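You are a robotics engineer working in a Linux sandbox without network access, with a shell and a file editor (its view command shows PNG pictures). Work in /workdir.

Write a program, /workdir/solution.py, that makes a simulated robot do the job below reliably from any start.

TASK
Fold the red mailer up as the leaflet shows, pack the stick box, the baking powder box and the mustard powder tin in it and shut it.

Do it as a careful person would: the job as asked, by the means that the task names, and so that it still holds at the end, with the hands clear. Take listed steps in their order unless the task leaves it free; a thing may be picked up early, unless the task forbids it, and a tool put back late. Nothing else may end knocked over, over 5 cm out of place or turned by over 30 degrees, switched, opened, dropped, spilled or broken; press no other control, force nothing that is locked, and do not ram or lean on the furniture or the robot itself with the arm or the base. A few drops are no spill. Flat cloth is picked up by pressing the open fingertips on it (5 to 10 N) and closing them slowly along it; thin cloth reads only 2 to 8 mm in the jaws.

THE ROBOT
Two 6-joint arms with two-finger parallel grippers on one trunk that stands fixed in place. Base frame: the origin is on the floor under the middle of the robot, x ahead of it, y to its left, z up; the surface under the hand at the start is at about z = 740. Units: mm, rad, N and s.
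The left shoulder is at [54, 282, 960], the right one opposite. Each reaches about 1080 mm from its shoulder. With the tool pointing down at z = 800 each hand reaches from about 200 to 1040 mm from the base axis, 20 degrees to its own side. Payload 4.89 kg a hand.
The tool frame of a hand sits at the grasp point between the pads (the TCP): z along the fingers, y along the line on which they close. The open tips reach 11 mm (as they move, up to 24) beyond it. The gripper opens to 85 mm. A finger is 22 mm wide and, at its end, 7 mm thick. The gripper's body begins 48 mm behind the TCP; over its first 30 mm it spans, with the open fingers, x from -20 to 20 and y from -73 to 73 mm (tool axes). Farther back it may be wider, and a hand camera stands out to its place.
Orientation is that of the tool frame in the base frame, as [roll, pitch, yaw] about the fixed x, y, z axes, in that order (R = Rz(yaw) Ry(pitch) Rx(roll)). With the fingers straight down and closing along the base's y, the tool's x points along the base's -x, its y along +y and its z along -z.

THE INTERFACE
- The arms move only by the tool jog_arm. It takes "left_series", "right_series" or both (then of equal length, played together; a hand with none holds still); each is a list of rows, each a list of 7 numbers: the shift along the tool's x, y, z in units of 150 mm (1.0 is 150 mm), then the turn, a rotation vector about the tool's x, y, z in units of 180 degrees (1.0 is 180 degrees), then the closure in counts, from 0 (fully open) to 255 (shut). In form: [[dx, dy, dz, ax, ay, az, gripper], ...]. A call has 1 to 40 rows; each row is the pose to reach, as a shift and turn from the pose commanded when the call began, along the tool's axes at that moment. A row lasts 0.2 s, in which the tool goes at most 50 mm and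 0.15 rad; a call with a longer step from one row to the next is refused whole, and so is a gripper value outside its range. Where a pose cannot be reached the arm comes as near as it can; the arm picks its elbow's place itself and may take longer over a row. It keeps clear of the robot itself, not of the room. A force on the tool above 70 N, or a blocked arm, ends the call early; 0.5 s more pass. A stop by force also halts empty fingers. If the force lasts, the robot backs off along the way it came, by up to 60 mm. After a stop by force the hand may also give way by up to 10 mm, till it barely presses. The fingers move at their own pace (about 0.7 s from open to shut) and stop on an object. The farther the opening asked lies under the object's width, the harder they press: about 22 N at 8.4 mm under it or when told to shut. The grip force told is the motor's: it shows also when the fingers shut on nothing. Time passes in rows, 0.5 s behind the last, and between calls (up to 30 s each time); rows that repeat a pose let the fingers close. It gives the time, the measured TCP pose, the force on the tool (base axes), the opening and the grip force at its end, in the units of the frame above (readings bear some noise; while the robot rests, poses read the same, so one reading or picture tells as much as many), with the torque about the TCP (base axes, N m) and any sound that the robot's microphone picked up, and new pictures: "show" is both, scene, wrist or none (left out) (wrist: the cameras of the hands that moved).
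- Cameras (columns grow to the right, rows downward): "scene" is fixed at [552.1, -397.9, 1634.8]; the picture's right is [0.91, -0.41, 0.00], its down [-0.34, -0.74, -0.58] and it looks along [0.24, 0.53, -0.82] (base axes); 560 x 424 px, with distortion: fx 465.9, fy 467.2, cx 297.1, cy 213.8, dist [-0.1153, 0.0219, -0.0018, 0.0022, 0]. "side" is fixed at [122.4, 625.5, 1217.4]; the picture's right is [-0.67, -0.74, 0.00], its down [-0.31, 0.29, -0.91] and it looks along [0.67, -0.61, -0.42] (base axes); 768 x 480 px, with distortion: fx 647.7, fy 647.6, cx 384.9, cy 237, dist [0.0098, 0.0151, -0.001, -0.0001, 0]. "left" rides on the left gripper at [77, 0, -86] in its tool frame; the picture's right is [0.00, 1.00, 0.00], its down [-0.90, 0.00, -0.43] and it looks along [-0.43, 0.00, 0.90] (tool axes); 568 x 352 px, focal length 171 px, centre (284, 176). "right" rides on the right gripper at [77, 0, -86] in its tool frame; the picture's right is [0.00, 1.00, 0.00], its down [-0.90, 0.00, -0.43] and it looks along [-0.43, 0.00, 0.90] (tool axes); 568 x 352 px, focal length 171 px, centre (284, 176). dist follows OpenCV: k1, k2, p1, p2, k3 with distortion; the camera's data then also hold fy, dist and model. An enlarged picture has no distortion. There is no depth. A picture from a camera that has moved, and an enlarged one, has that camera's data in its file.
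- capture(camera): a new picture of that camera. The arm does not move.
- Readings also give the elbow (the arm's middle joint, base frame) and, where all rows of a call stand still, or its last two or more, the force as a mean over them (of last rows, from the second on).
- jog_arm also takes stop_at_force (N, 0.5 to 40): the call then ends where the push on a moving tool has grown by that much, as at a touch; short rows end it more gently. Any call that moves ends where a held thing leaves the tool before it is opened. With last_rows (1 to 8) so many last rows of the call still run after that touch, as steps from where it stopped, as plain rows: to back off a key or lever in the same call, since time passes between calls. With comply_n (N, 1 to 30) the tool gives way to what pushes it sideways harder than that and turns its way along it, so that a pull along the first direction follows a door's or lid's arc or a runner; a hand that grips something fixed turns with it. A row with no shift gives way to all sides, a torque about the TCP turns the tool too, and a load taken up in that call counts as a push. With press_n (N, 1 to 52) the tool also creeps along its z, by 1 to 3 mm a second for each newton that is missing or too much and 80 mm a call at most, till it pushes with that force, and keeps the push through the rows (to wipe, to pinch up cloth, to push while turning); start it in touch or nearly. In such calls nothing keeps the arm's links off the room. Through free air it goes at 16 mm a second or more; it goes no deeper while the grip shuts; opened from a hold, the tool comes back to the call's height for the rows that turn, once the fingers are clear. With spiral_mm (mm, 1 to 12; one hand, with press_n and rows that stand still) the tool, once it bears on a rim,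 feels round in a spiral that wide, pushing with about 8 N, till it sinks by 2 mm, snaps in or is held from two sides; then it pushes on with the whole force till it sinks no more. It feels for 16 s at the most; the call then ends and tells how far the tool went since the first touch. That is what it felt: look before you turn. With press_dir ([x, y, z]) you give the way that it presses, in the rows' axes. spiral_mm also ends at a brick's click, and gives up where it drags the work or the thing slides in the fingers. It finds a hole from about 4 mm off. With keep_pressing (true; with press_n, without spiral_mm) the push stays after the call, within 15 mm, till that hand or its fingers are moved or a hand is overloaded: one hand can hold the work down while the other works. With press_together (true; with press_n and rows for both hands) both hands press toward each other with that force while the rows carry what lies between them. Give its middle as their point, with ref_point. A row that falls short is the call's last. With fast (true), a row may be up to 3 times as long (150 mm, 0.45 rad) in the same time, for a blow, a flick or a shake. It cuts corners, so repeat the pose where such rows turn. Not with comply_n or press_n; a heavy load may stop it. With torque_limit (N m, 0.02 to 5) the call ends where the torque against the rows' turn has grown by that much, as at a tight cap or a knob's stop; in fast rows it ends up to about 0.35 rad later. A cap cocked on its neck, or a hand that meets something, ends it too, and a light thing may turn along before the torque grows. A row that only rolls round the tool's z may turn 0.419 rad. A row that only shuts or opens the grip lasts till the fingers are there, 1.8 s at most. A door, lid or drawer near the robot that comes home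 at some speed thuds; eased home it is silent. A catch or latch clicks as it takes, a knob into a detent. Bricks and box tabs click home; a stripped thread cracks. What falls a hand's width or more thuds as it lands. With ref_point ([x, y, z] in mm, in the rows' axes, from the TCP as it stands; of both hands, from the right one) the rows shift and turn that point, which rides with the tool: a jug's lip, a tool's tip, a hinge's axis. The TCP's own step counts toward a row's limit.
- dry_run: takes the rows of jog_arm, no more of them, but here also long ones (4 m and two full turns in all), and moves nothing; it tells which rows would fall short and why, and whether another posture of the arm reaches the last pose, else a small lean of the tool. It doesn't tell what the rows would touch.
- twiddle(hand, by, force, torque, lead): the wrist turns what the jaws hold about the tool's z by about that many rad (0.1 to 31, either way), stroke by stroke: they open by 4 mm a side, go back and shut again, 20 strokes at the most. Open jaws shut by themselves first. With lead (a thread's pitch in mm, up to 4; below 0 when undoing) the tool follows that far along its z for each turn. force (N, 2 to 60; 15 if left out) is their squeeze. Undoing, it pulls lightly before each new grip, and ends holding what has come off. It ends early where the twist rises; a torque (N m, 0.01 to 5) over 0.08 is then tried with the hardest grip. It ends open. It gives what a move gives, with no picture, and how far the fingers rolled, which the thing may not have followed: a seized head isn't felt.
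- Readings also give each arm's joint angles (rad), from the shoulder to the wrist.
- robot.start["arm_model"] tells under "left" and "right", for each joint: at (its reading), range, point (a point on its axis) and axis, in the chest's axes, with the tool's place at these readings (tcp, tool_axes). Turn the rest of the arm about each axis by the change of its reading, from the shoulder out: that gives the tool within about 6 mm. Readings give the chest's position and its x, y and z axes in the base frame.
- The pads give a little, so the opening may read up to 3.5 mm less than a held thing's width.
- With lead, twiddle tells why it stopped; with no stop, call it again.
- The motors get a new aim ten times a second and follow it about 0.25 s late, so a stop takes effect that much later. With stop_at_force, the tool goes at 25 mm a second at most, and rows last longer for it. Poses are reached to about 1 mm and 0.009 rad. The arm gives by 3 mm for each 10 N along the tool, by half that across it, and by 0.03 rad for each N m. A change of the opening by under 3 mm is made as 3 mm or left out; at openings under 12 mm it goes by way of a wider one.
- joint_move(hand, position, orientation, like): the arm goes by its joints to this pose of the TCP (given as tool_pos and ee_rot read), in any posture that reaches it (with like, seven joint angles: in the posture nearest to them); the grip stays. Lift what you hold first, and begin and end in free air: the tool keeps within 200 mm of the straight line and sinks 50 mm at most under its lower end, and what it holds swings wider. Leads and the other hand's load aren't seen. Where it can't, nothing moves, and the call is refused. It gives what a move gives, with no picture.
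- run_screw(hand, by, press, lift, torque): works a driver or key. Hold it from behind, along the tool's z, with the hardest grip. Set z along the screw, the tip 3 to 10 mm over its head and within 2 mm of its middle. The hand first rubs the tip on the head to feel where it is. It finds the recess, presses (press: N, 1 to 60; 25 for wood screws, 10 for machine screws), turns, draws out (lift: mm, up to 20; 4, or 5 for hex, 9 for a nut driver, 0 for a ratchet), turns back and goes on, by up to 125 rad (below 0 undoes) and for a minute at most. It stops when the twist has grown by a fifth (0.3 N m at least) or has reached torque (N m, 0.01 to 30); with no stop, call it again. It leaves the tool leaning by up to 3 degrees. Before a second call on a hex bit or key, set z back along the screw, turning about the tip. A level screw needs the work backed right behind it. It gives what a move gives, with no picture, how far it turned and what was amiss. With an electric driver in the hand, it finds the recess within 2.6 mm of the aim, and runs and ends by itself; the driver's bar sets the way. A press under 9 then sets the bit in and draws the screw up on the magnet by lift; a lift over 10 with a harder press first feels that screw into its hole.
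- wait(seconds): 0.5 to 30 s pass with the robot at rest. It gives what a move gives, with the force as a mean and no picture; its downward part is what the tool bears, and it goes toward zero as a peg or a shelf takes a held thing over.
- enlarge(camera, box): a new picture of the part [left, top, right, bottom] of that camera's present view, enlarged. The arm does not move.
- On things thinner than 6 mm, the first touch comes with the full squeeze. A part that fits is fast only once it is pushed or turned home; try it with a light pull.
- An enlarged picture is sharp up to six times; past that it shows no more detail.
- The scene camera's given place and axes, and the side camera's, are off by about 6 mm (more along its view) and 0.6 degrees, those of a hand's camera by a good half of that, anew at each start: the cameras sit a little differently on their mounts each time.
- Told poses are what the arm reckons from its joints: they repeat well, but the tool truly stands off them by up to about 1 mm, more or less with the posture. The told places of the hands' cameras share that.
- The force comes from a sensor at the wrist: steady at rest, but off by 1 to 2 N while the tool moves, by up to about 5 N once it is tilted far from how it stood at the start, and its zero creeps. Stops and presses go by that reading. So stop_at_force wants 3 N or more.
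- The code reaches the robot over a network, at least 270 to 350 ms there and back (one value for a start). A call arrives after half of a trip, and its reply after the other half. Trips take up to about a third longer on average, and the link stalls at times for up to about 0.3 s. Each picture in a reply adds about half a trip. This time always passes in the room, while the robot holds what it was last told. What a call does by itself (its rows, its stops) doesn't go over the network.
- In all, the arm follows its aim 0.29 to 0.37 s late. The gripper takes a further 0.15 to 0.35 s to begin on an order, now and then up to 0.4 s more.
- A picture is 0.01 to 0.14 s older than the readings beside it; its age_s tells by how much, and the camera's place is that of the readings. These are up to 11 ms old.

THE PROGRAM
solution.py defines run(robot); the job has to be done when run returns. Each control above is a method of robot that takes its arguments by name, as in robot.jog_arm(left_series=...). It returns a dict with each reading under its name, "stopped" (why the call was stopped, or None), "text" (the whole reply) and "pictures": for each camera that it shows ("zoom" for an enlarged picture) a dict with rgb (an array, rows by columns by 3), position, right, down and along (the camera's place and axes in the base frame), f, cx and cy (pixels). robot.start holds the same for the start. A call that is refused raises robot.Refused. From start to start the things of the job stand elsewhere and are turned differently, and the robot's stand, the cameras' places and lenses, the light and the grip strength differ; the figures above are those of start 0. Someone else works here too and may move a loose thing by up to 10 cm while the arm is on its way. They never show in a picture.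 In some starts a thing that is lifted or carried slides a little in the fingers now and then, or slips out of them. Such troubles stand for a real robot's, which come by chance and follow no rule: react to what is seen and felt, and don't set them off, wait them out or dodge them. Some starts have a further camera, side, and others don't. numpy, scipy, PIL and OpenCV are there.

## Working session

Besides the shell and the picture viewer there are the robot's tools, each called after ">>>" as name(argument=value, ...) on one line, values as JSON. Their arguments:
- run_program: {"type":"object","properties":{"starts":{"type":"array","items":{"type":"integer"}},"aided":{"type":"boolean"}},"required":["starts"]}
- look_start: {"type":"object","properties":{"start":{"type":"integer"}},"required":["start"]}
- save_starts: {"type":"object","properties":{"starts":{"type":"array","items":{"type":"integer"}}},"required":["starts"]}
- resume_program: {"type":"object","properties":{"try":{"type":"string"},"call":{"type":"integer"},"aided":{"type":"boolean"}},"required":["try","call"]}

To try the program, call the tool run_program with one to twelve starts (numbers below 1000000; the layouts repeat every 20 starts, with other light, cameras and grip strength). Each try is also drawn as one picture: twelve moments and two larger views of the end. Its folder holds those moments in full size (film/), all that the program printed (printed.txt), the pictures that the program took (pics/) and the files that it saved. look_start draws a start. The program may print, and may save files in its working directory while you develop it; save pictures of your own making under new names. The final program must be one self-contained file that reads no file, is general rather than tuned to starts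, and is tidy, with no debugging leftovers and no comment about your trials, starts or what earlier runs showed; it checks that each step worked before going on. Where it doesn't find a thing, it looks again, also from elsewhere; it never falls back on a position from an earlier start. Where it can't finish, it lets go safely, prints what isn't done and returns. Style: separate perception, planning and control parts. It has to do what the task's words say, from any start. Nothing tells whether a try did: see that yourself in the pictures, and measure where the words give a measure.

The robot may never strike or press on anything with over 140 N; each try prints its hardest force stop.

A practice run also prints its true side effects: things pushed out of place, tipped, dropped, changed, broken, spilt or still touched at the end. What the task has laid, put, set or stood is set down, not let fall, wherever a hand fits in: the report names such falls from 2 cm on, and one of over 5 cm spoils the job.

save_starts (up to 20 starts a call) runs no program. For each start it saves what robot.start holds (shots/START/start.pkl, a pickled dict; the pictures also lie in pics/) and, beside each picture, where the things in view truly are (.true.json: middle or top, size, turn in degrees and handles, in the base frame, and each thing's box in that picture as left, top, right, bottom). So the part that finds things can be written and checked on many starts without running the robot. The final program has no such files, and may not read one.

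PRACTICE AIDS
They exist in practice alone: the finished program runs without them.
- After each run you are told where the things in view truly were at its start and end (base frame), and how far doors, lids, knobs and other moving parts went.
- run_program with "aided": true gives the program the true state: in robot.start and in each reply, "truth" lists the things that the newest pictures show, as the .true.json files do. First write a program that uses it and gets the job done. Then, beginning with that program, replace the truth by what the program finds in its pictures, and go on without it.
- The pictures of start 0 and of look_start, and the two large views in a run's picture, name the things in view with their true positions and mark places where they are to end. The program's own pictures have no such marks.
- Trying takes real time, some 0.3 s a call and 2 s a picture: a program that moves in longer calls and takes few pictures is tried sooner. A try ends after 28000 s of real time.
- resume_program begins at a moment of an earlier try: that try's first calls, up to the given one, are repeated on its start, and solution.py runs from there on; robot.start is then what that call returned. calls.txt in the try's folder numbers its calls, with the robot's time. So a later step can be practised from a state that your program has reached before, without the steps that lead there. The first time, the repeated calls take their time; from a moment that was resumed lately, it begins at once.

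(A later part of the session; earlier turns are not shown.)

```bash
cd /workdir; cat src/e_planning.py src/f_control.py
```

```text
# ======================================================================================
# Planning
# ======================================================================================
# Poses on the mailer are planned in its frame and for its right side; mirrored() gives the left side's.

WING, FRONT_EAR, BACK_EAR, OUTER, TOP, INNER = ((name, 1) for name in ("wing", "front ear", "back ear", "outer", "top", "inner"))
WALLS_UP = {name: 90 for name in ("front", "back", FRONT_EAR, BACK_EAR, OUTER, TOP, INNER)}
DOWN = leaning(0, 0, -EX)


def sided(name, side):
    return name if isinstance(name, str) else (name[0], name[1] * side)


def fingertips_at(point, R, width=0):
    return Pose(point - tip_reach(width) * R[:, 2], R, width)


def standing(point, R, height, width=0):
    """The fingertips over a point, their lowest corner at this height."""
    return fingertips_at(vec(*point[:2], height - (tip_corners(width) @ R.T)[:, 2].min()), R, width)


def touching(name, angles, point, R):
    """The shut fingertips against the outside of a panel."""
    normal = -panel_axes(name, angles)[:, 2]
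    return fingertips_at(on_panel(name, angles, *point, 0) - normal * (tip_corners(0) @ R.T @ normal).min(), R)


def gaze(target, R, distance):
    """The pose in which the hand's camera has a target clear of the open fingers."""
    return Pose(target - R @ (distance * unit([-0.18, 0, 1]) + CAMERA_PLACE), R, MAX_OPENING)


LOOKOUTS = [gaze(vec(40, 50, 30), leaning(32, -25, FRONT), 350), gaze(vec(40, 30, 40), leaning(42, -60, -EX), 350),
            gaze(vec(40, 50, 30), leaning(25, -10, FRONT), 420)]

# A flat flap is pried up by friction on its cut edge, while the other hand presses on the anchor.
Flap = namedtuple("Flap", "name edge push lift most rest anchor press")
FRONT_FLAP = Flap("front", (25, FRONT_END), 22, 26, 120, 59, (15, 15), 45)
WING_FLAP = Flap(WING, (WING_END, 189), 14, 22, 105, 54, (30, 190), 40)
INNER_FLAP = Flap(INNER, (INNER_END, -10), 10, 22, 145, 72, (-18, 0), 40)


def flap_angles(flap, angle):
    return {TOP: min(angle / 2, 12), INNER: angle - min(angle / 2, 12)} if flap.name == INNER else {flap.name: angle}


def flap_point(flap, radius):
    """The point of a flap that lies in line with its edge point, this far from the crease."""
    panel, edge = PANELS[flap.name], vec(*flap.edge, 0)
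    return (edge + (radius - (edge - (*panel.hinge, 0)) @ panel.outward) * panel.outward)[:2]


def prying(flap, camera):
    """The upright, shut fingers beside the edge; their way up with the edge; their way over and off the flap."""
    outward = PANELS[flap.name].outward
    R = axes(-EZ, camera * outward)

    def beside(point):
        return fingertips_at(point + 11 * outward, R)

    rise = [beside(on_panel(flap.name, flap_angles(flap, angle), *flap.edge, 0) - sink * EZ)
            for angle, sink in ((30, 1), (40, 3), (50, 6), (60, 8), (70, 10), (80, 13))]
    over = [touching(flap.name, flap_angles(flap, angle), flap_point(flap, 50), R) for angle in np.linspace(92, flap.most, 4)]
    off = [beside(vec(*flap_point(flap, 45), height)) for height in (52, 110)]
    return beside(vec(*flap.edge, 0) + 5 * outward), rise, over, over[-2::-1] + off


def handle_grip(flap, camera):
    """The way down onto a raised flap, from above, ending where it is pinched upright."""
    outward = PANELS[flap.name].outward
    R = axes(-EZ, camera * np.cross(EZ, outward))
    height = 66 if flap is FRONT_FLAP else 58
    return [Pose(vec(*flap_point(flap, out), height + up), R, width)
            for out, up, width in ((17, 45, MAX_OPENING), (17, -14, MAX_OPENING), (6, -10, 50), (0, -4, 10))]


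def room(balls, table):
    """How far these balls keep from the leaflet, which leans back from the end of the usable top."""
    return (table.back + 20 + 0.5 * (balls[:, 2] - table.level) - balls[:, 0] - balls[:, 3]).min()


def plan_prying(arms, table, frame, flaps):
    """The flap, side, hand and hand postures with the most room for prying the blank as it lies."""
    best, most = None, 0
    for (flap, side), hand, camera in product(flaps, arms, (1, -1)):
        start, _, over, off = prying(flap, camera)
        poses = [frame.pose(mirrored(pose, side)) for pose in (start, over[-1], off[-1])]
        balls = np.vstack([arms[hand].balls(pose) for pose in poses])
        ease = min(room(balls, table), *map(arms[hand].margin, poses))
        if ease < 0 or not table.holds(frame.point(vec(side * flap.anchor[0], flap.anchor[1], 0)), 20):
            continue
        for lean, towards, turn in product((35, 45), range(0, 360, 20), (90, -90)):
            holding = standing(flap.anchor, leaning(lean, towards, heading(towards + turn)), 5)
            placed, arm = frame.pose(mirrored(holding, side)), arms[other(hand)]
            margin = min(arm.margin(placed), arm.margin(withdrawn(placed, 60)))
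            if margin > 0:
                others = arm.balls(placed)
                score = min(ease, margin, room(others, table), gap(balls, others) + 10, 45)
                score *= (1.5 if flap is FRONT_FLAP else 1) * (1.1 if camera > 0 else 1) * (1.15 if lean == 35 else 1)
                score *= 1 + min(gap(balls, others), 100) / 1000
                if score > most:
                    best, most = (flap, side, hand, camera, holding.R), score
    if best is None:
        raise Trouble("no flap can be reached with both hands")
    return best


def working_frame(table):
    """Where the mailer is folded: between the arms, the lid away from the robot and short of the leaflet."""
    return Frame((min(max(590, table.front + 90), table.back - 300), 0, table.level), -np.pi / 2)


def drag_frames(mailer, goal, table, turn, pull):
    """Frames that lead the blank to the goal, turning it about its middle and keeping it off the leaflet."""
    middle, corners = vec(0, 45, 0), mailer.frame.local(mailer.corners())
    a, b, frames = mailer.frame.point(middle), goal.point(middle), []
    for t in np.linspace(0, 1, 4 + int(abs(turn) / 0.1)):
        R = rot(EZ * (mailer.frame.yaw + t * turn))
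        place = a + t * (b - a) - pull * np.sin(np.pi * t) * EX
        farthest = place[0] + ((corners - middle) @ R[0]).max()
        place[0] -= max(0, farthest - max(table.back, mailer.corners()[:, 0].max() - 200 * t))
        frames.append(Frame(place - R @ middle, mailer.frame.yaw + t * turn))
    return frames


def plan_drag(arms, table, mailer, goal, flap, side):
    """The hand, its camera's side and the frames that take the blank farthest towards the goal by a raised flap."""
    shortest, best, most = wrap(goal.yaw - mailer.frame.yaw), None, 0
    turns = [shortest] + [shortest - 2 * np.pi * np.sign(shortest)] * bool(abs(shortest) > 2.4)
    for hand, camera, turn, pull in product(arms, (1, -1), turns, (0, 50, 100)):
        arm, way = arms[hand], [mirrored(pose, side) for pose in handle_grip(flap, camera)]
        frames, margins, spin = drag_frames(mailer, goal, table, turn, pull), [], arm.spin(mailer.frame.pose(way[-1]))
        for frame in frames:
            pose = frame.pose(way[-1])
            margin = min(arm.margin(pose), arm.margin(frame.pose(way[0])), room(arm.balls(pose), table))
            if margin < 0 or abs(arm.spin(pose) - spin) > 1 or not table.holds(frame.point(vec(0, 45, 0)), 50):
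                break
            spin = arm.spin(pose)
            margins.append(margin)
        if len(margins) > 1:
            score = 1000 * len(margins) / len(frames) + min(*margins, 60) - pull / 10 - 5 * abs(turn)
            if score > most:
                best, most = (hand, camera, frames[:len(margins)]), score
    if best is None:
        raise Trouble("the blank can't be drawn to the middle")
    return best


def wing_grip(back, wing, radius=25, width=0):
    """The fingers astride the raised wing, by which the lid and the back wall are lifted."""
    angles = {"back": back, WING: wing}
    R = panel_axes(WING, angles) @ axes(-EX, FRONT)
    return fingertips_at(on_panel(WING, angles, WING_X + radius, 189, CARD / 2), R, width)


def pushing_back_wall(angle):
    keys = np.array([(20, 60, 5, 70, 190), (45, 60, 22, 70, 190), (70, 58, 32, 70, 190),
                     (90, 55, 38, 65, 185), (120, 40, 35, 40, 138), (150, 30, 25, 20, 135)])
    lean, towards, x, y = (np.interp(angle, keys[:, 0], column) for column in keys.T[1:])
    return touching("lid", {"back": angle}, (x, y), leaning(lean, towards, -EX))


def pushing_front_wall(angle):
    R = leaning(np.interp(angle, (40, 90, 150), (50, 30, 15)), -80, FRONT)
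    return touching("front", {"front": angle}, (-30, -WALL_Y - np.interp(angle, (40, 90), (54, 50))), R)


def pushing_ear(ear, angle):
    y = 1 if ear == BACK_EAR else -1
    R = leaning(np.interp(angle, (60, 160), (50, 44)), np.interp(angle, (60, 160), (0, -22 if y > 0 else 10)), FRONT)
    point = EAR_X + np.interp(angle, (20, 70), (44, 37)), y * (WALL_Y + 13)
    return touching(ear, {"front": 80, "back": 80, ear: angle}, point, R)


def side_angles(outer, total, top):
    """The side's three creases, from the outer wall's angle and the inner wall's angle to the table."""
    return {OUTER: outer, TOP: top, INNER: total - outer - top}


def inner_wall_grip(outer, total, radius=64, width=0):
    angles = side_angles(outer, total, 6)
    R = axes(-panel_axes(INNER, angles)[:, 0], FRONT)
    return Pose(on_panel(INNER, angles, INNER_X + radius, -8, CARD / 2), R, width)


def rolling(outer, total):
    """One finger behind the outer wall and the other on the inner wall, which it rolls over the ears."""
    angles = side_angles(outer, total, np.interp(total, (240, 270), (11, 60)))
    a, b = on_panel(OUTER, angles, OUTER_X + 52, 5, 0), on_panel(INNER, angles, INNER_X + 42, 5, 0)
    a[2] = min(a[2], b[2])
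    width, lean = np.linalg.norm(b - a), min(np.arctan2(b[2] - a[2], a[0] - b[0]), np.radians(62))
    R = axes(-vec(np.sin(lean), -np.tan(np.radians(24)), np.cos(lean)), FRONT)
    return fingertips_at(a + width / 2 * vec(-np.cos(lean), 0, np.sin(lean)) - 11 * R[:, 0], R, width)


def locking(height, width):
    """The fingers down over the doubled wall, so that the palm can press its tabs home."""
    return standing((EAR_X, 12), rolling(90, 260).R, height, 12)._replace(width=width)


def over_ears(height):
    """The open fingertips over both ears of a side; pressing them down sets the front and back wall upright."""
    return fingertips_at(vec(OUTER_X, 4, height), leaning(14, -45, EX), 60)


def wall_grip(width):
    return standing((EAR_X, -18), leaning(25, -90, FRONT), 46, 10)._replace(width=width)


def pushing_wing(angle):
    towards = np.interp(angle, (0, 90, 170), (15, -20, -55))
    return touching(WING, {**WALLS_UP, WING: angle}, (137, 185), leaning(50, towards, heading(towards - 90)))


def tuck_grip(lid, tuck, radius=62, width=0):
    angles = {**WALLS_UP, "lid": lid, "tuck": tuck}
    return Pose(on_panel("tuck", angles, 10, TUCK_Y + radius, CARD / 2), axes(-panel_axes("tuck", angles)[:, 1], EX), width)


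def lowering_lid(lid, tuck, radius):
    """One fingertip on the tuck flap, this far from its crease, and the other behind the lid."""
    angles = {**WALLS_UP, "lid": lid, "tuck": tuck}
    lean = max(lid + tuck / 2 - 90, -5)
    R = leaning(lean, -90, EX)
    across, normal = np.cross(EX, R[:, 2]) * -1, -panel_axes("lid", angles)[:, 2]
    tip = on_panel("tuck", angles, 0, TUCK_Y + radius, 0)
    width = np.clip((tip - on_panel("lid", angles, 0, TUCK_Y, 0)) @ normal / (across @ normal), 30, 80)
    return fingertips_at(tip - across * (width / 2 + np.clip(0.45 * (90 - lid - tuck + lean), 0, 4.5)), R, width)


def tucking(lid, tuck, on_tuck, on_lid):
    """The fingertips on the tuck flap and on the lid, these distances from the crease between them."""
    angles = {**WALLS_UP, "lid": lid, "tuck": tuck}
    a, b = on_panel("lid", angles, 0, TUCK_Y - on_lid, 0), on_panel("tuck", angles, 0, TUCK_Y + on_tuck, 0)
    return fingertips_at((a + b) / 2, axes(np.cross(EX, b - a), EX), np.linalg.norm(b - a))


def pressing_lid(lid, width):
    """The rear fingertip on the lid and the other in front of the box."""
    R = leaning(12, -90, EX)
    return fingertips_at(on_panel("lid", {**WALLS_UP, "lid": lid}, 0, TUCK_Y - 40, 0) - np.cross(EX, R[:, 2]) * width / 2, R, width)


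# ======================================================================================
# Control
# ======================================================================================

class Hands:
    """Moves the two hands along poses given in the base frame, and takes their pictures."""

    def __init__(self, robot):
        self.robot, self.readings = robot, dict(robot.start)
        self.arms = {hand: Arm(model, robot.start["chest position"]) for hand, model in robot.start["arm_model"].items()}
        self.aim = {hand: self.measured(hand)._replace(width=min(self.opening(hand), MAX_OPENING)) for hand in self.arms}
        self.clicks = 0
        self.readings.update(size=robot.start["pictures"]["left"]["rgb"].shape[:2], f=robot.start["pictures"]["left"]["f"])

    def measured(self, hand):
        R = Rotation.from_euler("xyz", self.readings[hand + "_ee_rot"]).as_matrix()
        return Pose(vec(*self.readings[hand + "_tool_pos"]), R)

    def force(self, hand):
        return vec(*self.readings[hand + "_wrist_force"])

    def opening(self, hand):
        return self.readings[hand + "_gripper_width"]

    def sync(self, hand):
        """Go on from where the hand really is."""
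        self.aim[hand] = self.measured(hand)._replace(width=self.aim[hand].width)

    def _rows(self, paths, step, turn):
        """The paths cut into rows that are short enough, with the opening changing evenly on the way."""
        last, rows = {hand: self.aim[hand] for hand in paths}, []
        for poses in zip(*paths.values()):
            ends = {hand: pose if pose.width is not None else pose._replace(width=last[hand].width)
                    for hand, pose in zip(paths, poses)}
            turns = {hand: rotvec(last[hand].R.T @ ends[hand].R) for hand in paths}
            count = int(np.ceil(max(max(np.linalg.norm(ends[hand].p - last[hand].p) / step,
                                        np.linalg.norm(turns[hand]) / turn, 1) for hand in paths) - 1e-6))
            for t in np.arange(1, count + 1) / count:
                rows.append({hand: Pose(a.p + t * (ends[hand].p - a.p), a.R @ rot(t * turns[hand]),
                                        a.width + t * (ends[hand].width - a.width)) for hand, a in last.items()})
            last = ends
        return rows

    def _distance(self, row):
        return max(np.linalg.norm(pose.p - self.aim[hand].p) + 200 * np.linalg.norm(rotvec(pose.R.T @ self.aim[hand].R))
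                   + abs(pose.width - self.opening(hand)) / 4 for hand, pose in row.items())

    def follow(self, paths, step=40, turn=0.14, **options):
        """Play paths ({hand: poses}) together. Tells whether a touch that was asked for ended them."""
        rows, interruptions = self._rows(paths, step, turn), 0
        while rows:
            batch = rows[:40]
            while any(np.linalg.norm(rotvec(self.aim[hand].R.T @ row[hand].R)) > 2.8 for row in batch for hand in row):
                batch = batch[:-1]
            series = {}
            for hand in paths:
                start = self.aim[hand]
                series[hand + "_series"] = [[*map(float, (row[hand].p - start.p) @ start.R / 150),
                                             *map(float, rotvec(start.R.T @ row[hand].R) / np.pi),
                                             int(round(np.clip(255 - 3 * row[hand].width, 0, 255)))] for row in batch]
            reply = self.robot.jog_arm(**series, **options)
            self.readings.update(reply)
            self.clicks += sum(line.count("click") for line in reply["text"].splitlines() if line.startswith("heard"))
            self.aim.update(batch[-1])
            rows, stop, short = rows[len(batch):], reply["stopped"], "short by" in reply["text"]
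            if stop or short or "press_n" in options:
                for hand in paths:
                    self.sync(hand)
            if stop and "left the tool" in stop and interruptions < 4:
                # Card that springs off the fingers ends a call like a thing that is lost: go on from here.
                interruptions += 1
                reached = min(range(len(batch)), key=lambda i: self._distance(batch[i]))
                for hand in paths:
                    self.aim[hand] = self.aim[hand]._replace(width=batch[reached][hand].width)
                rest = batch[min(reached + 1, len(batch) - 1):] + rows
                rows = self._rows({hand: [row[hand] for row in rest] for hand in paths}, step, turn)
            elif stop and "as was asked" in stop:
                return True
            elif stop:
                raise Trouble(stop)
            elif short and self._distance({hand: pose._replace(width=self.opening(hand)) for hand, pose in batch[-1].items()}) > 15:
                raise Trouble("a pose is out of reach")
        return False

    def move(self, hand, *poses, **options):
        return self.follow({hand: poses}, **options)

    def set_opening(self, hand, width):
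        self.move(hand, *[self.aim[hand]._replace(width=width)] * 2)

    def press(self, hand, newtons, direction=-EZ, rows=4, width=None, by=np.zeros(3), **options):
        pose = shifted(self.aim[hand], by, width)
        self.move(hand, *[pose] * rows, press_n=newtons, press_dir=list(map(float, unit(direction) @ pose.R)), **options)

    def route(self, hand, goal, height=0):
        """Poses that lead up to a height, across with the last joint staying in its range, and down to the goal."""
        arm, start = self.arms[hand], self.aim[hand]
        a, b = (Pose(vec(*pose.p[:2], max(pose.p[2], height)), pose.R) for pose in (start, goal))
        across = []
        for t in np.linspace(0, 1, 9)[1:]:
            p, z = a.p + t * (b.p - a.p), unit((1 - t) * a.R[:, 2] + t * b.R[:, 2])
            width = None if goal.width is None else start.width + min(1, 2 * t) * (goal.width - start.width)
            across.append(Pose(p, arm.with_spin(p, z, (1 - t) * arm.spin(a) + t * arm.spin(b)), width))
        return [a] + across + [goal]

    def fly(self, hand, goal, height=0, **options):
        self.move(hand, *self.route(hand, goal, height), **{"step": 45, **options})

    def fly_both(self, goals, height=0):
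        self.follow({hand: self.route(hand, goal, height) for hand, goal in goals.items()}, step=45)

    def picture(self, hand, points=None):
        """A picture from a hand's camera, of all that it sees or enlarged to what holds these points."""
        pose = self.measured(hand)
        height, width = self.readings["size"]
        box = np.array([0, 0, width, height], float)
        if points is not None:
            seen = ((points - pose.p) @ pose.R - CAMERA_PLACE) @ CAMERA_AXES.T
            pixels = self.readings["f"] * seen[:, :2] / np.maximum(seen[:, 2:], 30) + box[2:] / 2
            low, high = np.clip(pixels.min(0), 0, box[2:]), np.clip(pixels.max(0), 0, box[2:])
            half = box[2:] / 2 * np.clip(((high - low + 16) / box[2:]).max(), 0.2, 1)
            middle = np.clip((low + high) / 2, half, box[2:] - half)
            box = np.r_[middle - half, middle + half]
        return self.robot.enlarge(camera=hand, box=[int(v) for v in box])["pictures"]["zoom"], pose
```

```bash
cd /workdir; cat lib1.py; cat exp.py; cat t1.py; cat t2.py; cat mk.sh; cat view.py
```

```text
class Arm:
    def __init__(s,m):
        k=[0,1,3,4,5,6]; s.q0=np.array(m['at'])[k]; s.lim=np.array(m['range'])[k]; s.P=np.array(m['point'])[k]+[0,0,960]; s.A=np.array([unit(m['axis'][i]) for i in k])
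        s.p=np.array(m['tcp'])+[0,0,960]; s.R=Rot.from_matrix(np.array(m['tool_axes']).T).as_matrix()
    def fk(s,q):
        R=np.eye(3); t=np.zeros(3); P=[];A=[]
        for i in range(6):
            P.append(R@s.P[i]+t); A.append(R@s.A[i]); r=rot(s.A[i]*(q[i]-s.q0[i])); t=R@(s.P[i]-r@s.P[i])+t; R=R@r
        return R@s.p+t,R@s.R,np.array(P),np.array(A)
    def ik(s,p,R):
        q=np.array([.4,.6,1.6,2.2,1.57,0.]); lo,hi=s.lim.T.copy(); lo[5],hi[5]=-9,9; lo[4]=0.05
        for it in range(100):
            pp,RR,P,A=s.fk(q); e=np.r_[p-pp,300*rvec(R@RR.T)]
            if np.linalg.norm(e)<.05: break
            J=np.r_[np.cross(A,pp-P).T,300*A.T]; d=np.linalg.solve(J.T@J+100*np.eye(6),J.T@e); d*=min(1,.3/np.abs(d).max())
            q=np.clip(q+d,lo,hi)
        q[5]=(q[5]+np.pi)%(2*np.pi)-np.pi
        return q,np.linalg.norm(e)
def lean(deg,az):
    a,b=np.radians([deg,az]); return -np.array([np.sin(a)*np.cos(b),np.sin(a)*np.sin(b),np.cos(a)])
def tool(deg,az,x): return frame(lean(deg,az),x)
def tippts(w=0):
    t=tipz(w); return np.array([(x,s*(y+w/2),t-z) for x in(-11,11) for s in (1,-1) for y,z in((0,0),(4.5,0),(7,6))],float)
def against(name,ang,pt,R,side=-1):
    Rp,t=placement(name,ang); n=Rp[:,2]*side; c=Rp@[*pt,1.5]+t+1.5*n
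    P=(tippts()-[0,0,tipz(0)])@R.T; return c-n*(P@n).min()-tipz(0)*R[:,2]
def stand(pt,R,h=3,w=0):
    P=tippts(w)@R.T; return np.array([*pt,h])-tipz(w)*R[:,2]*[1,1,0]-[0,0,P[:,2].min()]
def counts(w): return int(round(np.clip(255*(1-w/85),0,255)))
class Job(Bot):
    def __init__(s,robot):
        Bot.__init__(s,robot); s.arm={h:Arm(m) for h,m in (robot.start.get('arm_model') or ARM_MODEL).items()}; s.all={}
        s.see()
    def see(s,cam='scene'):
        s.note(s.r.capture(camera=cam)); s.loc()
    def loc(s):
        T=s.truth; m=T['red mailer']; s.c=np.array([*m['centre'][:2],740.]); a=np.radians(m['yaw'])
        P=[];Q=[]
        for n,t in T.items():
            k=NAMES.get(n)
            if k:
                par,piv,out,poly=PANELS[k]
                if k[:4] in('fron','back','oute'): P.append([*piv]); Q.append(t['pivot'][:2])
        if len(P)>=3:
            P=np.array(P);Q=np.array(Q); p=P-P.mean(0); q=Q-Q.mean(0); a=np.arctan2((p[:,0]*q[:,1]-p[:,1]*q[:,0]).sum(),(p*q).sum())
            s.c[:2]=(Q.mean(0)-Rz(a)[:2,:2]@P.mean(0)+s.c[:2])/2
        s.M=Rz(a)
    def ang(s): return {NAMES[n]:t['now'] for n,t in s.truth.items() if n in NAMES}
    def W(s,p,R,g=None): return s.c+s.M@np.asarray(p,float),s.M@R,g
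    def mv(s,h,poses,**kw): return s.play({h:[s.W(*q) for q in poses]},**kw)
    def mv2(s,L,R,**kw): return s.play({'left':[s.W(*q) for q in L],'right':[s.W(*q) for q in R]},**kw)
    def here(s,h): p,R=s.cmd[h]; return s.M.T@(p-s.c),s.M.T@R
    def fly(s,h,p,R,g=None,z=None,world=False):
        if not world: p,R,_=s.W(p,R)
        p0,R0=s.cmd[h]; path=[]; a=p0.copy(); b=np.array(p,float)
        if z is not None: a[2]=max(a[2],740+z); b[2]=max(b[2],740+z); path.append((a,R0))
        A=s.arm[h]; q0,_=A.ik(a,R0); q1,e=A.ik(b,R)
        if e>1 or abs(q1[5])>3.03: print('  IK',h,e,q1)
        for t in np.linspace(0,1,9)[1:-1]: path.append((a+(b-a)*t,A.fk(q0+(q1-q0)*t)[1],g))
        path+=[(b,R,g),(np.array(p,float),R,g)]
        r=s.play({h:path},step=48)
        if r['stopped'] and 'left the tool' in r['stopped']: return s.fly(h,p,R,g,z,True)
    def back(s,h,d,g=None):
        p,R=s.cmd[h]; q=p-d*R[:,2]
        for k in range(2):
            if not s.go(h,q,R,g)['stopped']: break
    def hold(s,h,pt,R,n=45,z=150,up=60,bias=(0,0)):
        p=stand(pt,R,5); s.fly(h,p-up*R[:,2],R,255,z); s.mv(h,[(p,R)]); f0=s.force(h); s.press(h,n,[0,0,-1])
        F=s.force(h)-f0-s.M@[*bias,0]; p,R=s.cmd[h]
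        s.play({h:[(p+F*[.25,.25,0],R)]*5},press_n=n,press_dir=list(R.T@[0,0,-1.]),keep_pressing=True)
    def unhold(s,h,d=60):
        s.go(h,s.cmd[h][0]+[0,0,30],step=15); s.sync(h); s.back(h,d)
    def p(s,tag,h='right'):
        m=s.truth.get('red mailer',{})
        print(tag,'F',s.M.T@s.force(h),s.moved(m),' '.join(f'{k}={v:.0f}' for k,v in sorted(s.ang().items()) if abs(v)>1))
    def pry(s,h,edge,inw,N,H,z=150,sg=1,dz=1.):
        inw=np.array([*inw,0.]); R=frame([0,0,-1],-sg*inw); off=R@[-11*sg,0,24.]; e=np.array([*edge,0.])
        s.fly(h,e-5*inw+[0,0,60]-off,R,255,z); s.mv(h,[(e-5*inw+[0,0,4]-off,R)])
        s.mv(h,[(e-5*inw-[0,0,5]-off,R)],stop_at_force=4,step=1)
        for n in [*range(6,N-3,8),N]: s.press(h,n,s.M@inw,rows=4)
        s.p('press',h); q=s.here(h)[0]; print(q+off-e)
        s.mv(h,[(q+[0,0,k],R) for k in np.arange(dz,H+.1,dz)],press_n=N,press_dir=[-sg,0,0]); s.p('lift',h); print(s.here(h)[0]+off-e)
        return R,off
NAMES={'front wall':'front','back wall':'back','lid':'lid','tuck flap':'tuck'}
for a,b in (('right','R'),('left','L')):
    NAMES.update({f'{a} front ear':'fear'+b,f'{a} back ear':'bear'+b,f'{a} outer wall':'outer'+b,f'{a} wall top':'top'+b,f'{a} inner wall':'inner'+b,f'{a} lid wing':'wing'+b})
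def lid_pose(t):
    K=np.array([(20,60,5,70,190),(45,60,22,70,190),(70,58,32,70,190),(90,55,38,65,185),(120,40,35,40,138),(150,30,25,20,135)],float)
    l,az,X,Y=[np.interp(t,K[:,0],K[:,i]) for i in (1,2,3,4)]; R=tool(l,az,[-1,0,0])
    return against('lid',{'back':t},(X,Y),R),R
def front_pose(t):
    R=tool(np.interp(t,(40,90,150),(50,30,15)),-80,[0,-1,0])
    return against('front',{'front':t},(-30,-56.5-np.interp(t,(40,90),(54,50))),R),R
def ear_pose(s,fb,t,wall=80):
    y=-1 if fb=='f' else 1; n=fb+'ear'+('R' if s>0 else 'L')
    az=np.interp(t,(0,60,160),(0,0,-22 if y>0 else 10)); R=tool(np.interp(t,(60,160),(50,44)),az if s>0 else 180-az,[0,-1,0])
    return against(n,{'front':wall,'back':wall,n:t},(s*(95+np.interp(t,(20,70),(44,37))),y*(56.5+13)),R),R

def both(b,tag):
    T={}
    for cam in ('scene','right','left'):
        b.note(b.r.capture(camera=cam)); T.update(b.truth)
    b.truth=T; b.p(tag)
def roll_pose(s,o,phi,ro=52,ri=42,top=None):
    k='R' if s>0 else 'L'; ang=flap(s,o,phi,np.interp(phi,(230,270),(12,80)) if top is None else top)
    A=on('outer'+k,ang,(s*(98.3+ro),-8,0)); B=on('inner'+k,ang,(s*(172.1+ri),-8,0))
    if B[2]<A[2]: A[2]=B[2]
    d=B-A; w=np.linalg.norm(d); l=min(np.arctan2(d[2],-s*d[0]),np.radians(66)); d=np.array([-s*np.cos(l),0,np.sin(l)]); z=np.array([-s*np.sin(l),0,-np.cos(l)]); R=frame(z,[0,-1,0])
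    return A+d*w/2-tipz(w)*z,R,counts(w)
def ears(b,s,h,top=168):
    for fb in 'fb':
        p,R=ear_pose(s,fb,-25); b.fly(h,p+[90*s,0,50],R,255,z=200 if fb=='f' else 0); b.mv(h,[(p+[45*s,0,5],R),(p,R)],step=20)
        b.mv(h,[ear_pose(s,fb,x) for x in np.linspace(-25,top,24)],step=8); b.p(f'{fb} {top}',h)
        b.mv(h,[ear_pose(s,fb,x) for x in np.linspace(top,70,9)],step=15); b.back(h,130); b.p('back',h)
def midhold(s): return (-18*s,0),tool(15,205 if s>0 else -25,[-.77*s,-.64,0])
def flap(s,o,phi,top=8):
    k='R' if s>0 else 'L'; return {'outer'+k:o,'top'+k:top,'inner'+k:phi-o-top}
def pinch_inner(s,o,phi,r=64,top=6):
    k='R' if s>0 else 'L'; ang=flap(s,o,phi,top); Rp,t=placement('inner'+k,ang)
    return on('inner'+k,ang,(s*(172.1+r),-8,1.5)),frame(-s*Rp[:,0],[0,-1,0])
def open_push(s,o,phi,r,w,ln=0,top=10):
    """inner finger's tip on the outside of the inner wall"""
    k='R' if s>0 else 'L'; ang=flap(s,o,phi,top); Rp,t=placement('inner'+k,ang); n=-Rp[:,2]
    c=on('inner'+k,ang,(s*(172.1+r),-8,0)); R=frame([-s*np.sin(np.radians(ln)),0,-np.cos(np.radians(ln))],[0,-1,0])
    P=tippts(w)@R.T; P=P[(tippts(w)[:,1]*R[0,1]*s)<0]; P[:,1]=0; i=(P@n).argmin()
    return c-P[i],R,counts(w)
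def ear_hold(b,h,s,n=20):
    R=frame(lean(14,-90+45*s),[1,0,0]); 
    c=lambda w,z:np.array([s*98.,4,z])-tipz(w)*R[:,2]
    b.fly(h,c(60,110),R,counts(60),z=200); b.mv(h,[(c(60,78),R)])
    b.mv(h,[(c(60,45),R)],stop_at_force=4,step=3); b.p('touch',h); print(b.here(h)[0]+tipz(60)*R[:,2])
    for w in (50,40,30,24):
        p,RR=b.cmd[h]; b.play({h:[(p,RR,counts(w))]*2},press_n=8,press_dir=list(RR.T@[0,0,-1.])); b.p(f'w{w}',h)
    b.press(h,n,[0,0,-1],rows=6,keep_pressing=True); b.p('held',h); print(b.here(h)[0]+tipz(24)*R[:,2])
def zoom(b,h,pt,half):
    p,R=b.meas(h); C=p+R@[77,0,-86]; d=R.T@(b.W(pt,R)[0]-C); z=d@[-.43,0,.9]; u=284+171*d[1]/z; v=176+171*(d@[-.9,0,-.43])/z; w=171*half/z; k=w*.62
    return b.r.enlarge(camera=h,box=[int(u-w),int(v-k),int(u+w),int(v+k)])
def roll2(s,o,phi,ro=52,ri=42,tilt=24):
    k='R' if s>0 else 'L'; ang=flap(s,o,phi,np.interp(phi,(240,270),(11,60)))
    A=on('outer'+k,ang,(s*(98.3+ro),5,0)); B=on('inner'+k,ang,(s*(172.1+ri),5,0))
    if B[2]<A[2]: A[2]=B[2]
    d=B-A; w=np.linalg.norm(d); l=min(np.arctan2(d[2],-s*d[0]),np.radians(62)); d=np.array([-s*np.cos(l),0,np.sin(l)]); z=np.array([-s*np.sin(l),0,-np.cos(l)])
    t=np.radians(tilt); R=frame(z*np.cos(t)+[0,np.sin(t),0],[0,-1,0])
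    return A+d*w/2-R@[11,0,tipz(w)],R,counts(w)
def side(b,s,h,mid=None):
    k='R' if s>0 else 'L'
    def q(t): b.p(t,h); print('   w',b.last[h+'_gripper_width'],b.here(h)[0],[l for l in b.last['text'].split('\n') if 'heard' in l])
    R,off=b.pry(h,(237.3*s,-10),(-s,0),10,22)
    A=lambda T:{'top'+k:min(T/2,12),'inner'+k:T-min(T/2,12)}
    ed=lambda t,d:(on('inner'+k,A(t),(237.3*s,-10,0))-[0,0,d]-off,R)
    b.mv(h,[ed(t,d) for t,d in ((30,1),(40,3),(50,6),(60,8),(70,10),(80,13))],step=6); b.p('80',h); b.sync(h)
    b.mv(h,[(against('inner'+k,A(t),(222*s,-10),R),R) for t in (90,105,120,135,145)],step=8); b.p('145',h)
    b.mv(h,[(against('inner'+k,A(t),(222*s,-10),R),R) for t in (120,100)]+[(np.array([215*s,-10,55])-off,R)],step=15); b.p('rel',h)
    p,R=pinch_inner(s,0,75,r=110); b.fly(h,p,R,counts(40),z=125)
    b.mv(h,[pinch_inner(s,0,75)],step=20); b.play({h:[(*b.cmd[h],255)]*2}); q('pinch')
    b.mv(h,[pinch_inner(s,o,75+o*.25) for o in (*np.linspace(0,88,9)[1:],75,60,50)],step=20); b.p('lifted',h)
    b.play({h:[(*b.cmd[h],counts(50))]*2}); b.back(h,45); b.p('rel',h)
    p,R,g=roll2(s,45,138); p0,R0=b.here(h)
    b.mv(h,[(p0+[80*s,0,0],R0,g),(p+[70*s,0,15],R,g)]); b.mv(h,[(p+[45*s,0,0],R,g),(p,R,g)],step=12); q('at')
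    def run(P):
        b.mv(h,[roll2(s,o0+(o1-o0)*t,f0+(f1-f0)*t) for (o0,f0),(o1,f1) in zip(P,P[1:]) for t in np.linspace(0,1,5)[1:]],step=12); q(f'{P[-1]}')
    run([(45,138),(70,158),(90,180)]); run([(90,180),(90,200),(90,215)])
    if mid: mid()
    run([(90,215),(90,235),(90,250),(90,260)])
    R=roll2(s,90,260)[1]; P=lambda z:stand((95*s,12),R,z,12)
    b.mv(h,[(P(28),R,255)]*3); q('shut')
    b.mv(h,[(P(28),R,counts(15))]*2+[(P(13),R)],step=5); q('down')
    b.press(h,20,[0,0,-1],rows=4); b.press(h,35,[0,0,-1],rows=4); q('35')
    b.grip[h]=255; b.press(h,35,[0,0,-1],rows=4); q('shut')
    b.grip[h]=counts(16); b.press(h,35,[0,0,-1],rows=6); q('loose')
    b.mv(h,[(P(25),R)]); b.sync(h)
UP={'front':90,'back':90}
for k in 'RL': UP.update({n+k:90 for n in('fear','bear','outer','top','inner')})
def wing_pose(s,t):
    n='wing'+('R' if s>0 else 'L'); az=np.interp(t,(0,90,170),(15,-20,-55)); R=tool(50,az if s>0 else 180-az,[0,-1,0] )
    a=np.radians(az if s>0 else 180-az); R=tool(50,np.degrees(a),s*np.array([np.sin(a),-np.cos(a),0]))
    return against(n,{**UP,n:t},(s*137,185),R),R
def wall_hold(b,h,s):
    R=frame(lean(25,-90),[0,-1,0]); p=stand((95*s,-18),R,46,10)
    b.fly(h,p-50*R[:,2],R,counts(30),z=150); b.mv(h,[(p,R)]); b.play({h:[(*b.cmd[h],255)]*2})
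def wing(b,s,h):
    p,R=wing_pose(s,-15); b.fly(h,p-50*R[:,2],R,255,z=150); b.mv(h,[(p,R)])
    for t0,t1 in ((-15,60),(60,120),(120,165),(165,182)):
        b.mv(h,[wing_pose(s,x) for x in np.linspace(t0,t1,7)[1:]],step=12); b.p(f'wing {t1}',h)
    b.mv(h,[wing_pose(s,x) for x in np.linspace(182,80,7)[1:]],step=20); b.back(h,60); b.p('rel',h)
def tuck_pinch(s,l,t,r=62):
    ang={**UP,'lid':l,'tuck':t}; Rp,_=placement('tuck',ang)
    return on('tuck',ang,(10*s,233+r,1.5)),frame(-Rp[:,1],[s,0,0])
def close_pose(s,l,t,rb=36):
    ang={**UP,'lid':l,'tuck':t}; B=on('tuck',ang,(0,233+rb,0)); Rl,_=placement('lid',ang); n=-Rl[:,2]; C=on('lid',ang,(0,233,0))
    a=np.radians(max(l+t/2-90,-5)); d=np.array([0,-np.cos(a),-np.sin(a)]); z=np.array([0,np.sin(a),-np.cos(a)])
    w=float(np.clip(((B-C)@n)/(d@n),30,80)); up=np.clip((d@placement('tuck',ang)[0][:,2])*-12,0,4.5)*0
    if l+t-np.degrees(a)<90: B=B-d*4.5*min(1,(90-l-t+np.degrees(a))/10)
    return B-d*w/2-tipz(w)*z,frame(z,[s,0,0]),counts(w)
def lid_push(s,l,a,w,ra=31):
    A=on('lid',{**UP,'lid':l},(0,233-ra,0)); a=np.radians(a); d=np.array([0,-np.cos(a),-np.sin(a)]); z=np.array([0,np.sin(a),-np.cos(a)])
    return A+d*w/2-tipz(w)*z,frame(z,[s,0,0]),counts(w)
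import pickle
def gaze(target,R,dist):
    return Pose(target-dist*(R@unit([-.18,0,1]))-R@CAMERA_PLACE,R,MAX_OPENING)
def run(robot):
    b=Hands(robot); D=[]; T={t['name']:t for t in robot.start['truth']}; m=T['red mailer']; F=Frame([*m['centre'][:2],740],np.radians(m['yaw']))
    def shot(h,pts,tag):
        P,pose=b.picture(h,pts); D.append(dict(P,hand=h,tag=tag,tool=tuple(pose)))
    DOWN=leaning(0,0,-EX)
    for x in (520,740):
        b.fly_both({'left':Pose(vec(x,260,1180),DOWN),'right':Pose(vec(x,-260,1180),DOWN)})
        for h in ('left','right'): shot(h,None,'survey')
    out=F.point([(-240,-55,0),(240,-55,0),(240,55,0),(-240,55,0),(150,-123,0),(-150,-123,0),(85,297,0),(-85,297,0),(150,207,0),(-150,207,0)])
    for h,s in (('right',-1),('left',1)):
        b.fly(other(h),Pose(vec(450,-s*520,1150),DOWN))
        for tilt,az,x in ((0,0,-EX),(30,90*s,-EX),(5,180,s*EY),(35,180,s*EY),(10,180,-s*EY),(35,180,-s*EY),(30,180,-EX)):
            P=gaze(F.point((0,60,0)),leaning(tilt,az,x),360)
            if b.arms[h].margin(P)<0: print('skip',h,tilt,az); continue
            b.fly(h,P); shot(h,out,'cal')
        if h=='right' and abs(F.origin[1]+41)<3:
            for X in (-150,0,150):
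                for Y in (-50,70,220):
                    b.fly(h,gaze(F.point((X,Y,0)),DOWN,220)); shot(h,F.point([(X+a,Y+c,0) for a in(-100,100) for c in (-70,70)]),'near')
    pickle.dump((D,F.origin,F.yaw),open('data.pkl','wb'))
import glob,pickle,time,sys
exec(''.join(open(f).read() for f in sorted(glob.glob('/workdir/src/[a-d]_*.py'))))
np.set_printoptions(precision=2,suppress=True,linewidth=200)
D,c,yaw=pickle.load(open(sys.argv[1],'rb'))
V=[]
for d in D:
    if d['tag']=='survey':continue
    im=d['rgb'].reshape(-1,3).astype(float); k=(im.min(1)>.75*im.max(1)); w=im[k]; w=np.median(w[w.sum(1)>np.percentile(w.sum(1),70)],0)
    V.append(View(d['hand'],d,Pose(*d['tool']),w,np.zeros(6))); V[-1].tag=d['tag']
m=Mailer(Frame(c,yaw)); E={h:np.zeros(6) for h in('left','right')}
t=time.time(); F=fit_edges(V,m,m,np.r_[20,20,5,5,np.zeros(len(HINGES))],E,(4,4,4,.5,.5,.5)); print(time.time()-t,F.mailer.values()[:4],F.errors,F.spread[:4],F.support,F.count)
for v in V:
    f=fit_edges([v],F.mailer,F.mailer,np.r_[20,20,0,5,np.zeros(len(HINGES))],F.errors,searches=(3,3)); print(v.hand,(f.mailer.values()-F.mailer.values())[:4],round(f.support,2),f.count)
s=5; X,Y=np.meshgrid(np.arange(0,250,1/s),np.arange(305,-130,-1/s)); acc=0;ww=0
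for v in V:
  for sg in (1,-1):
    P=F.mailer.frame.point(np.stack([sg*X,Y,X*0+3],-1)); px,dep=v.project(P); d=P-v.position; cs=-d[...,2]/np.linalg.norm(d,axis=-1)
    w=v.inside(px,3)*(v.f/dep)**4*cs**6*(1-sample(np.float32(v.hidden),px)); acc=acc+sample(v.colour,px)*w[...,None]; ww=ww+w
im=np.uint8(np.clip(acc/(ww[...,None]+1e-9)*230,0,255))[...,::-1].copy()
for x in range(0,250,10): cv2.line(im,(x*s,0),(x*s,9999),(255,200,0) if x%50==0 else (150,150,150),1); cv2.putText(im,str(x),(x*s,12),0,.4,0)
for y in range(-130,305,10): cv2.line(im,(0,(305-y)*s),(9999,(305-y)*s),(255,200,0) if y%50==0 else (150,150,150),1); cv2.putText(im,str(y),(1200,(305-y)*s),0,.4,0)
for o in SOLID.outlines: cv2.polylines(im,[np.int32(np.c_[o[:,0],305-o[:,1]]*s*16)],True,(0,255,0),1,cv2.LINE_AA,4)
cv2.imwrite('/tmp/v.png',im); np.save('/tmp/mos.npy',acc/(ww[...,None]+1e-9))

M=np.load('/tmp/mos.npy'); d=np.float32(M[...,0]-M[...,1]); lev=cv2.dilate(cv2.GaussianBlur(d,(0,0),2),np.ones((31,31))); mk=np.uint8((d>0.5*lev)&(d>.12))
c=max(cv2.findContours(mk,cv2.RETR_EXTERNAL,cv2.CHAIN_APPROX_NONE)[0],key=len); a=cv2.approxPolyDP(c,1.6,True)[:,0]
print([(round(x/s,1),round(305-y/s,1)) for x,y in a.tolist()])
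import glob,pickle,time,sys
exec(''.join(open(f).read() for f in sorted(glob.glob('/workdir/src/[a-d]_*.py'))))
from lay import layout
np.set_printoptions(precision=1,suppress=True,linewidth=200)
ims=[]
for s in range(20):
    S=pickle.load(open(f'shots/{s}/start.pkl','rb')); T=layout(s); V=[]; t=time.time()
    for h in('left','right'):
        P=S['pictures'][h]; V.append(View(h,P,Pose(np.array(S[h+'_tool_pos']),Rotation.from_euler('xyz',S[h+'_ee_rot']).as_matrix()),table_white(P,740),np.zeros(6)))
    tab=Table(V,740); sc,m=tab.find_blank(); o=f"{s} {sc:.2f} {m.values()[[0,1,3]]-[*T['red mailer']['centre'][:2],T['red mailer']['yaw']]}"
    th={}
    for k in THINGS:
        c=sorted([f for v in V for f in find_thing(v,k,740) if tab.holds(f[1].origin)],key=lambda f:-f[0]); tr=T[k.name]
        o+=' | '+' '.join(f"{a:.2f}{np.round(f.origin[:2]-tr['centre'][:2]).astype(int)}" for a,f in c[:3])
        if c: th[k]=c[0][1]
    bk=tab.back; tab.find_leaflet(m); print(o,tab.front,tab.right,tab.left,bk-tab.front,tab.back-tab.front)
    im=np.dstack([tab.bare*150,tab.bare*150,tab.red*255+40*tab.seen*~tab.red]).astype('u1'); ims.append(im)
cv2.imwrite('/tmp/v.png',np.vstack([np.hstack(ims[i:i+5]) for i in range(0,20,5)]))
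#!/bin/sh
cd /workdir; cat lib0.py model0.py am.py lib1.py ${1:-exp.py} > solution.py
import sys,glob
from PIL import Image
def mont(fs,out,cols=2,w=768,h=480):
    rows=(len(fs)+cols-1)//cols
    W=Image.new('RGB',(w*cols,h*rows))
    for j,f in enumerate(fs):
        i=Image.open(f); s=min(w/i.width,h/i.height); i=i.resize((int(i.width*s),int(i.height*s)),Image.LANCZOS)
        W.paste(i,((j%cols)*w,(j//cols)*h))
    W.save(out)
if __name__=='__main__':
    fs=sorted(glob.glob(sys.argv[1])); cols=int(sys.argv[2]); w=int(sys.argv[3])
    if len(sys.argv)>4: fs=eval('fs['+sys.argv[4]+']') if ':' in sys.argv[4] else [fs[int(k)] for k in sys.argv[4].split(',')]
    print(len(fs),[f.split('/')[-1] for f in fs]); i=Image.open(fs[0]); mont(fs,'/tmp/v.png',cols,w,int(w*i.height/i.width))
```

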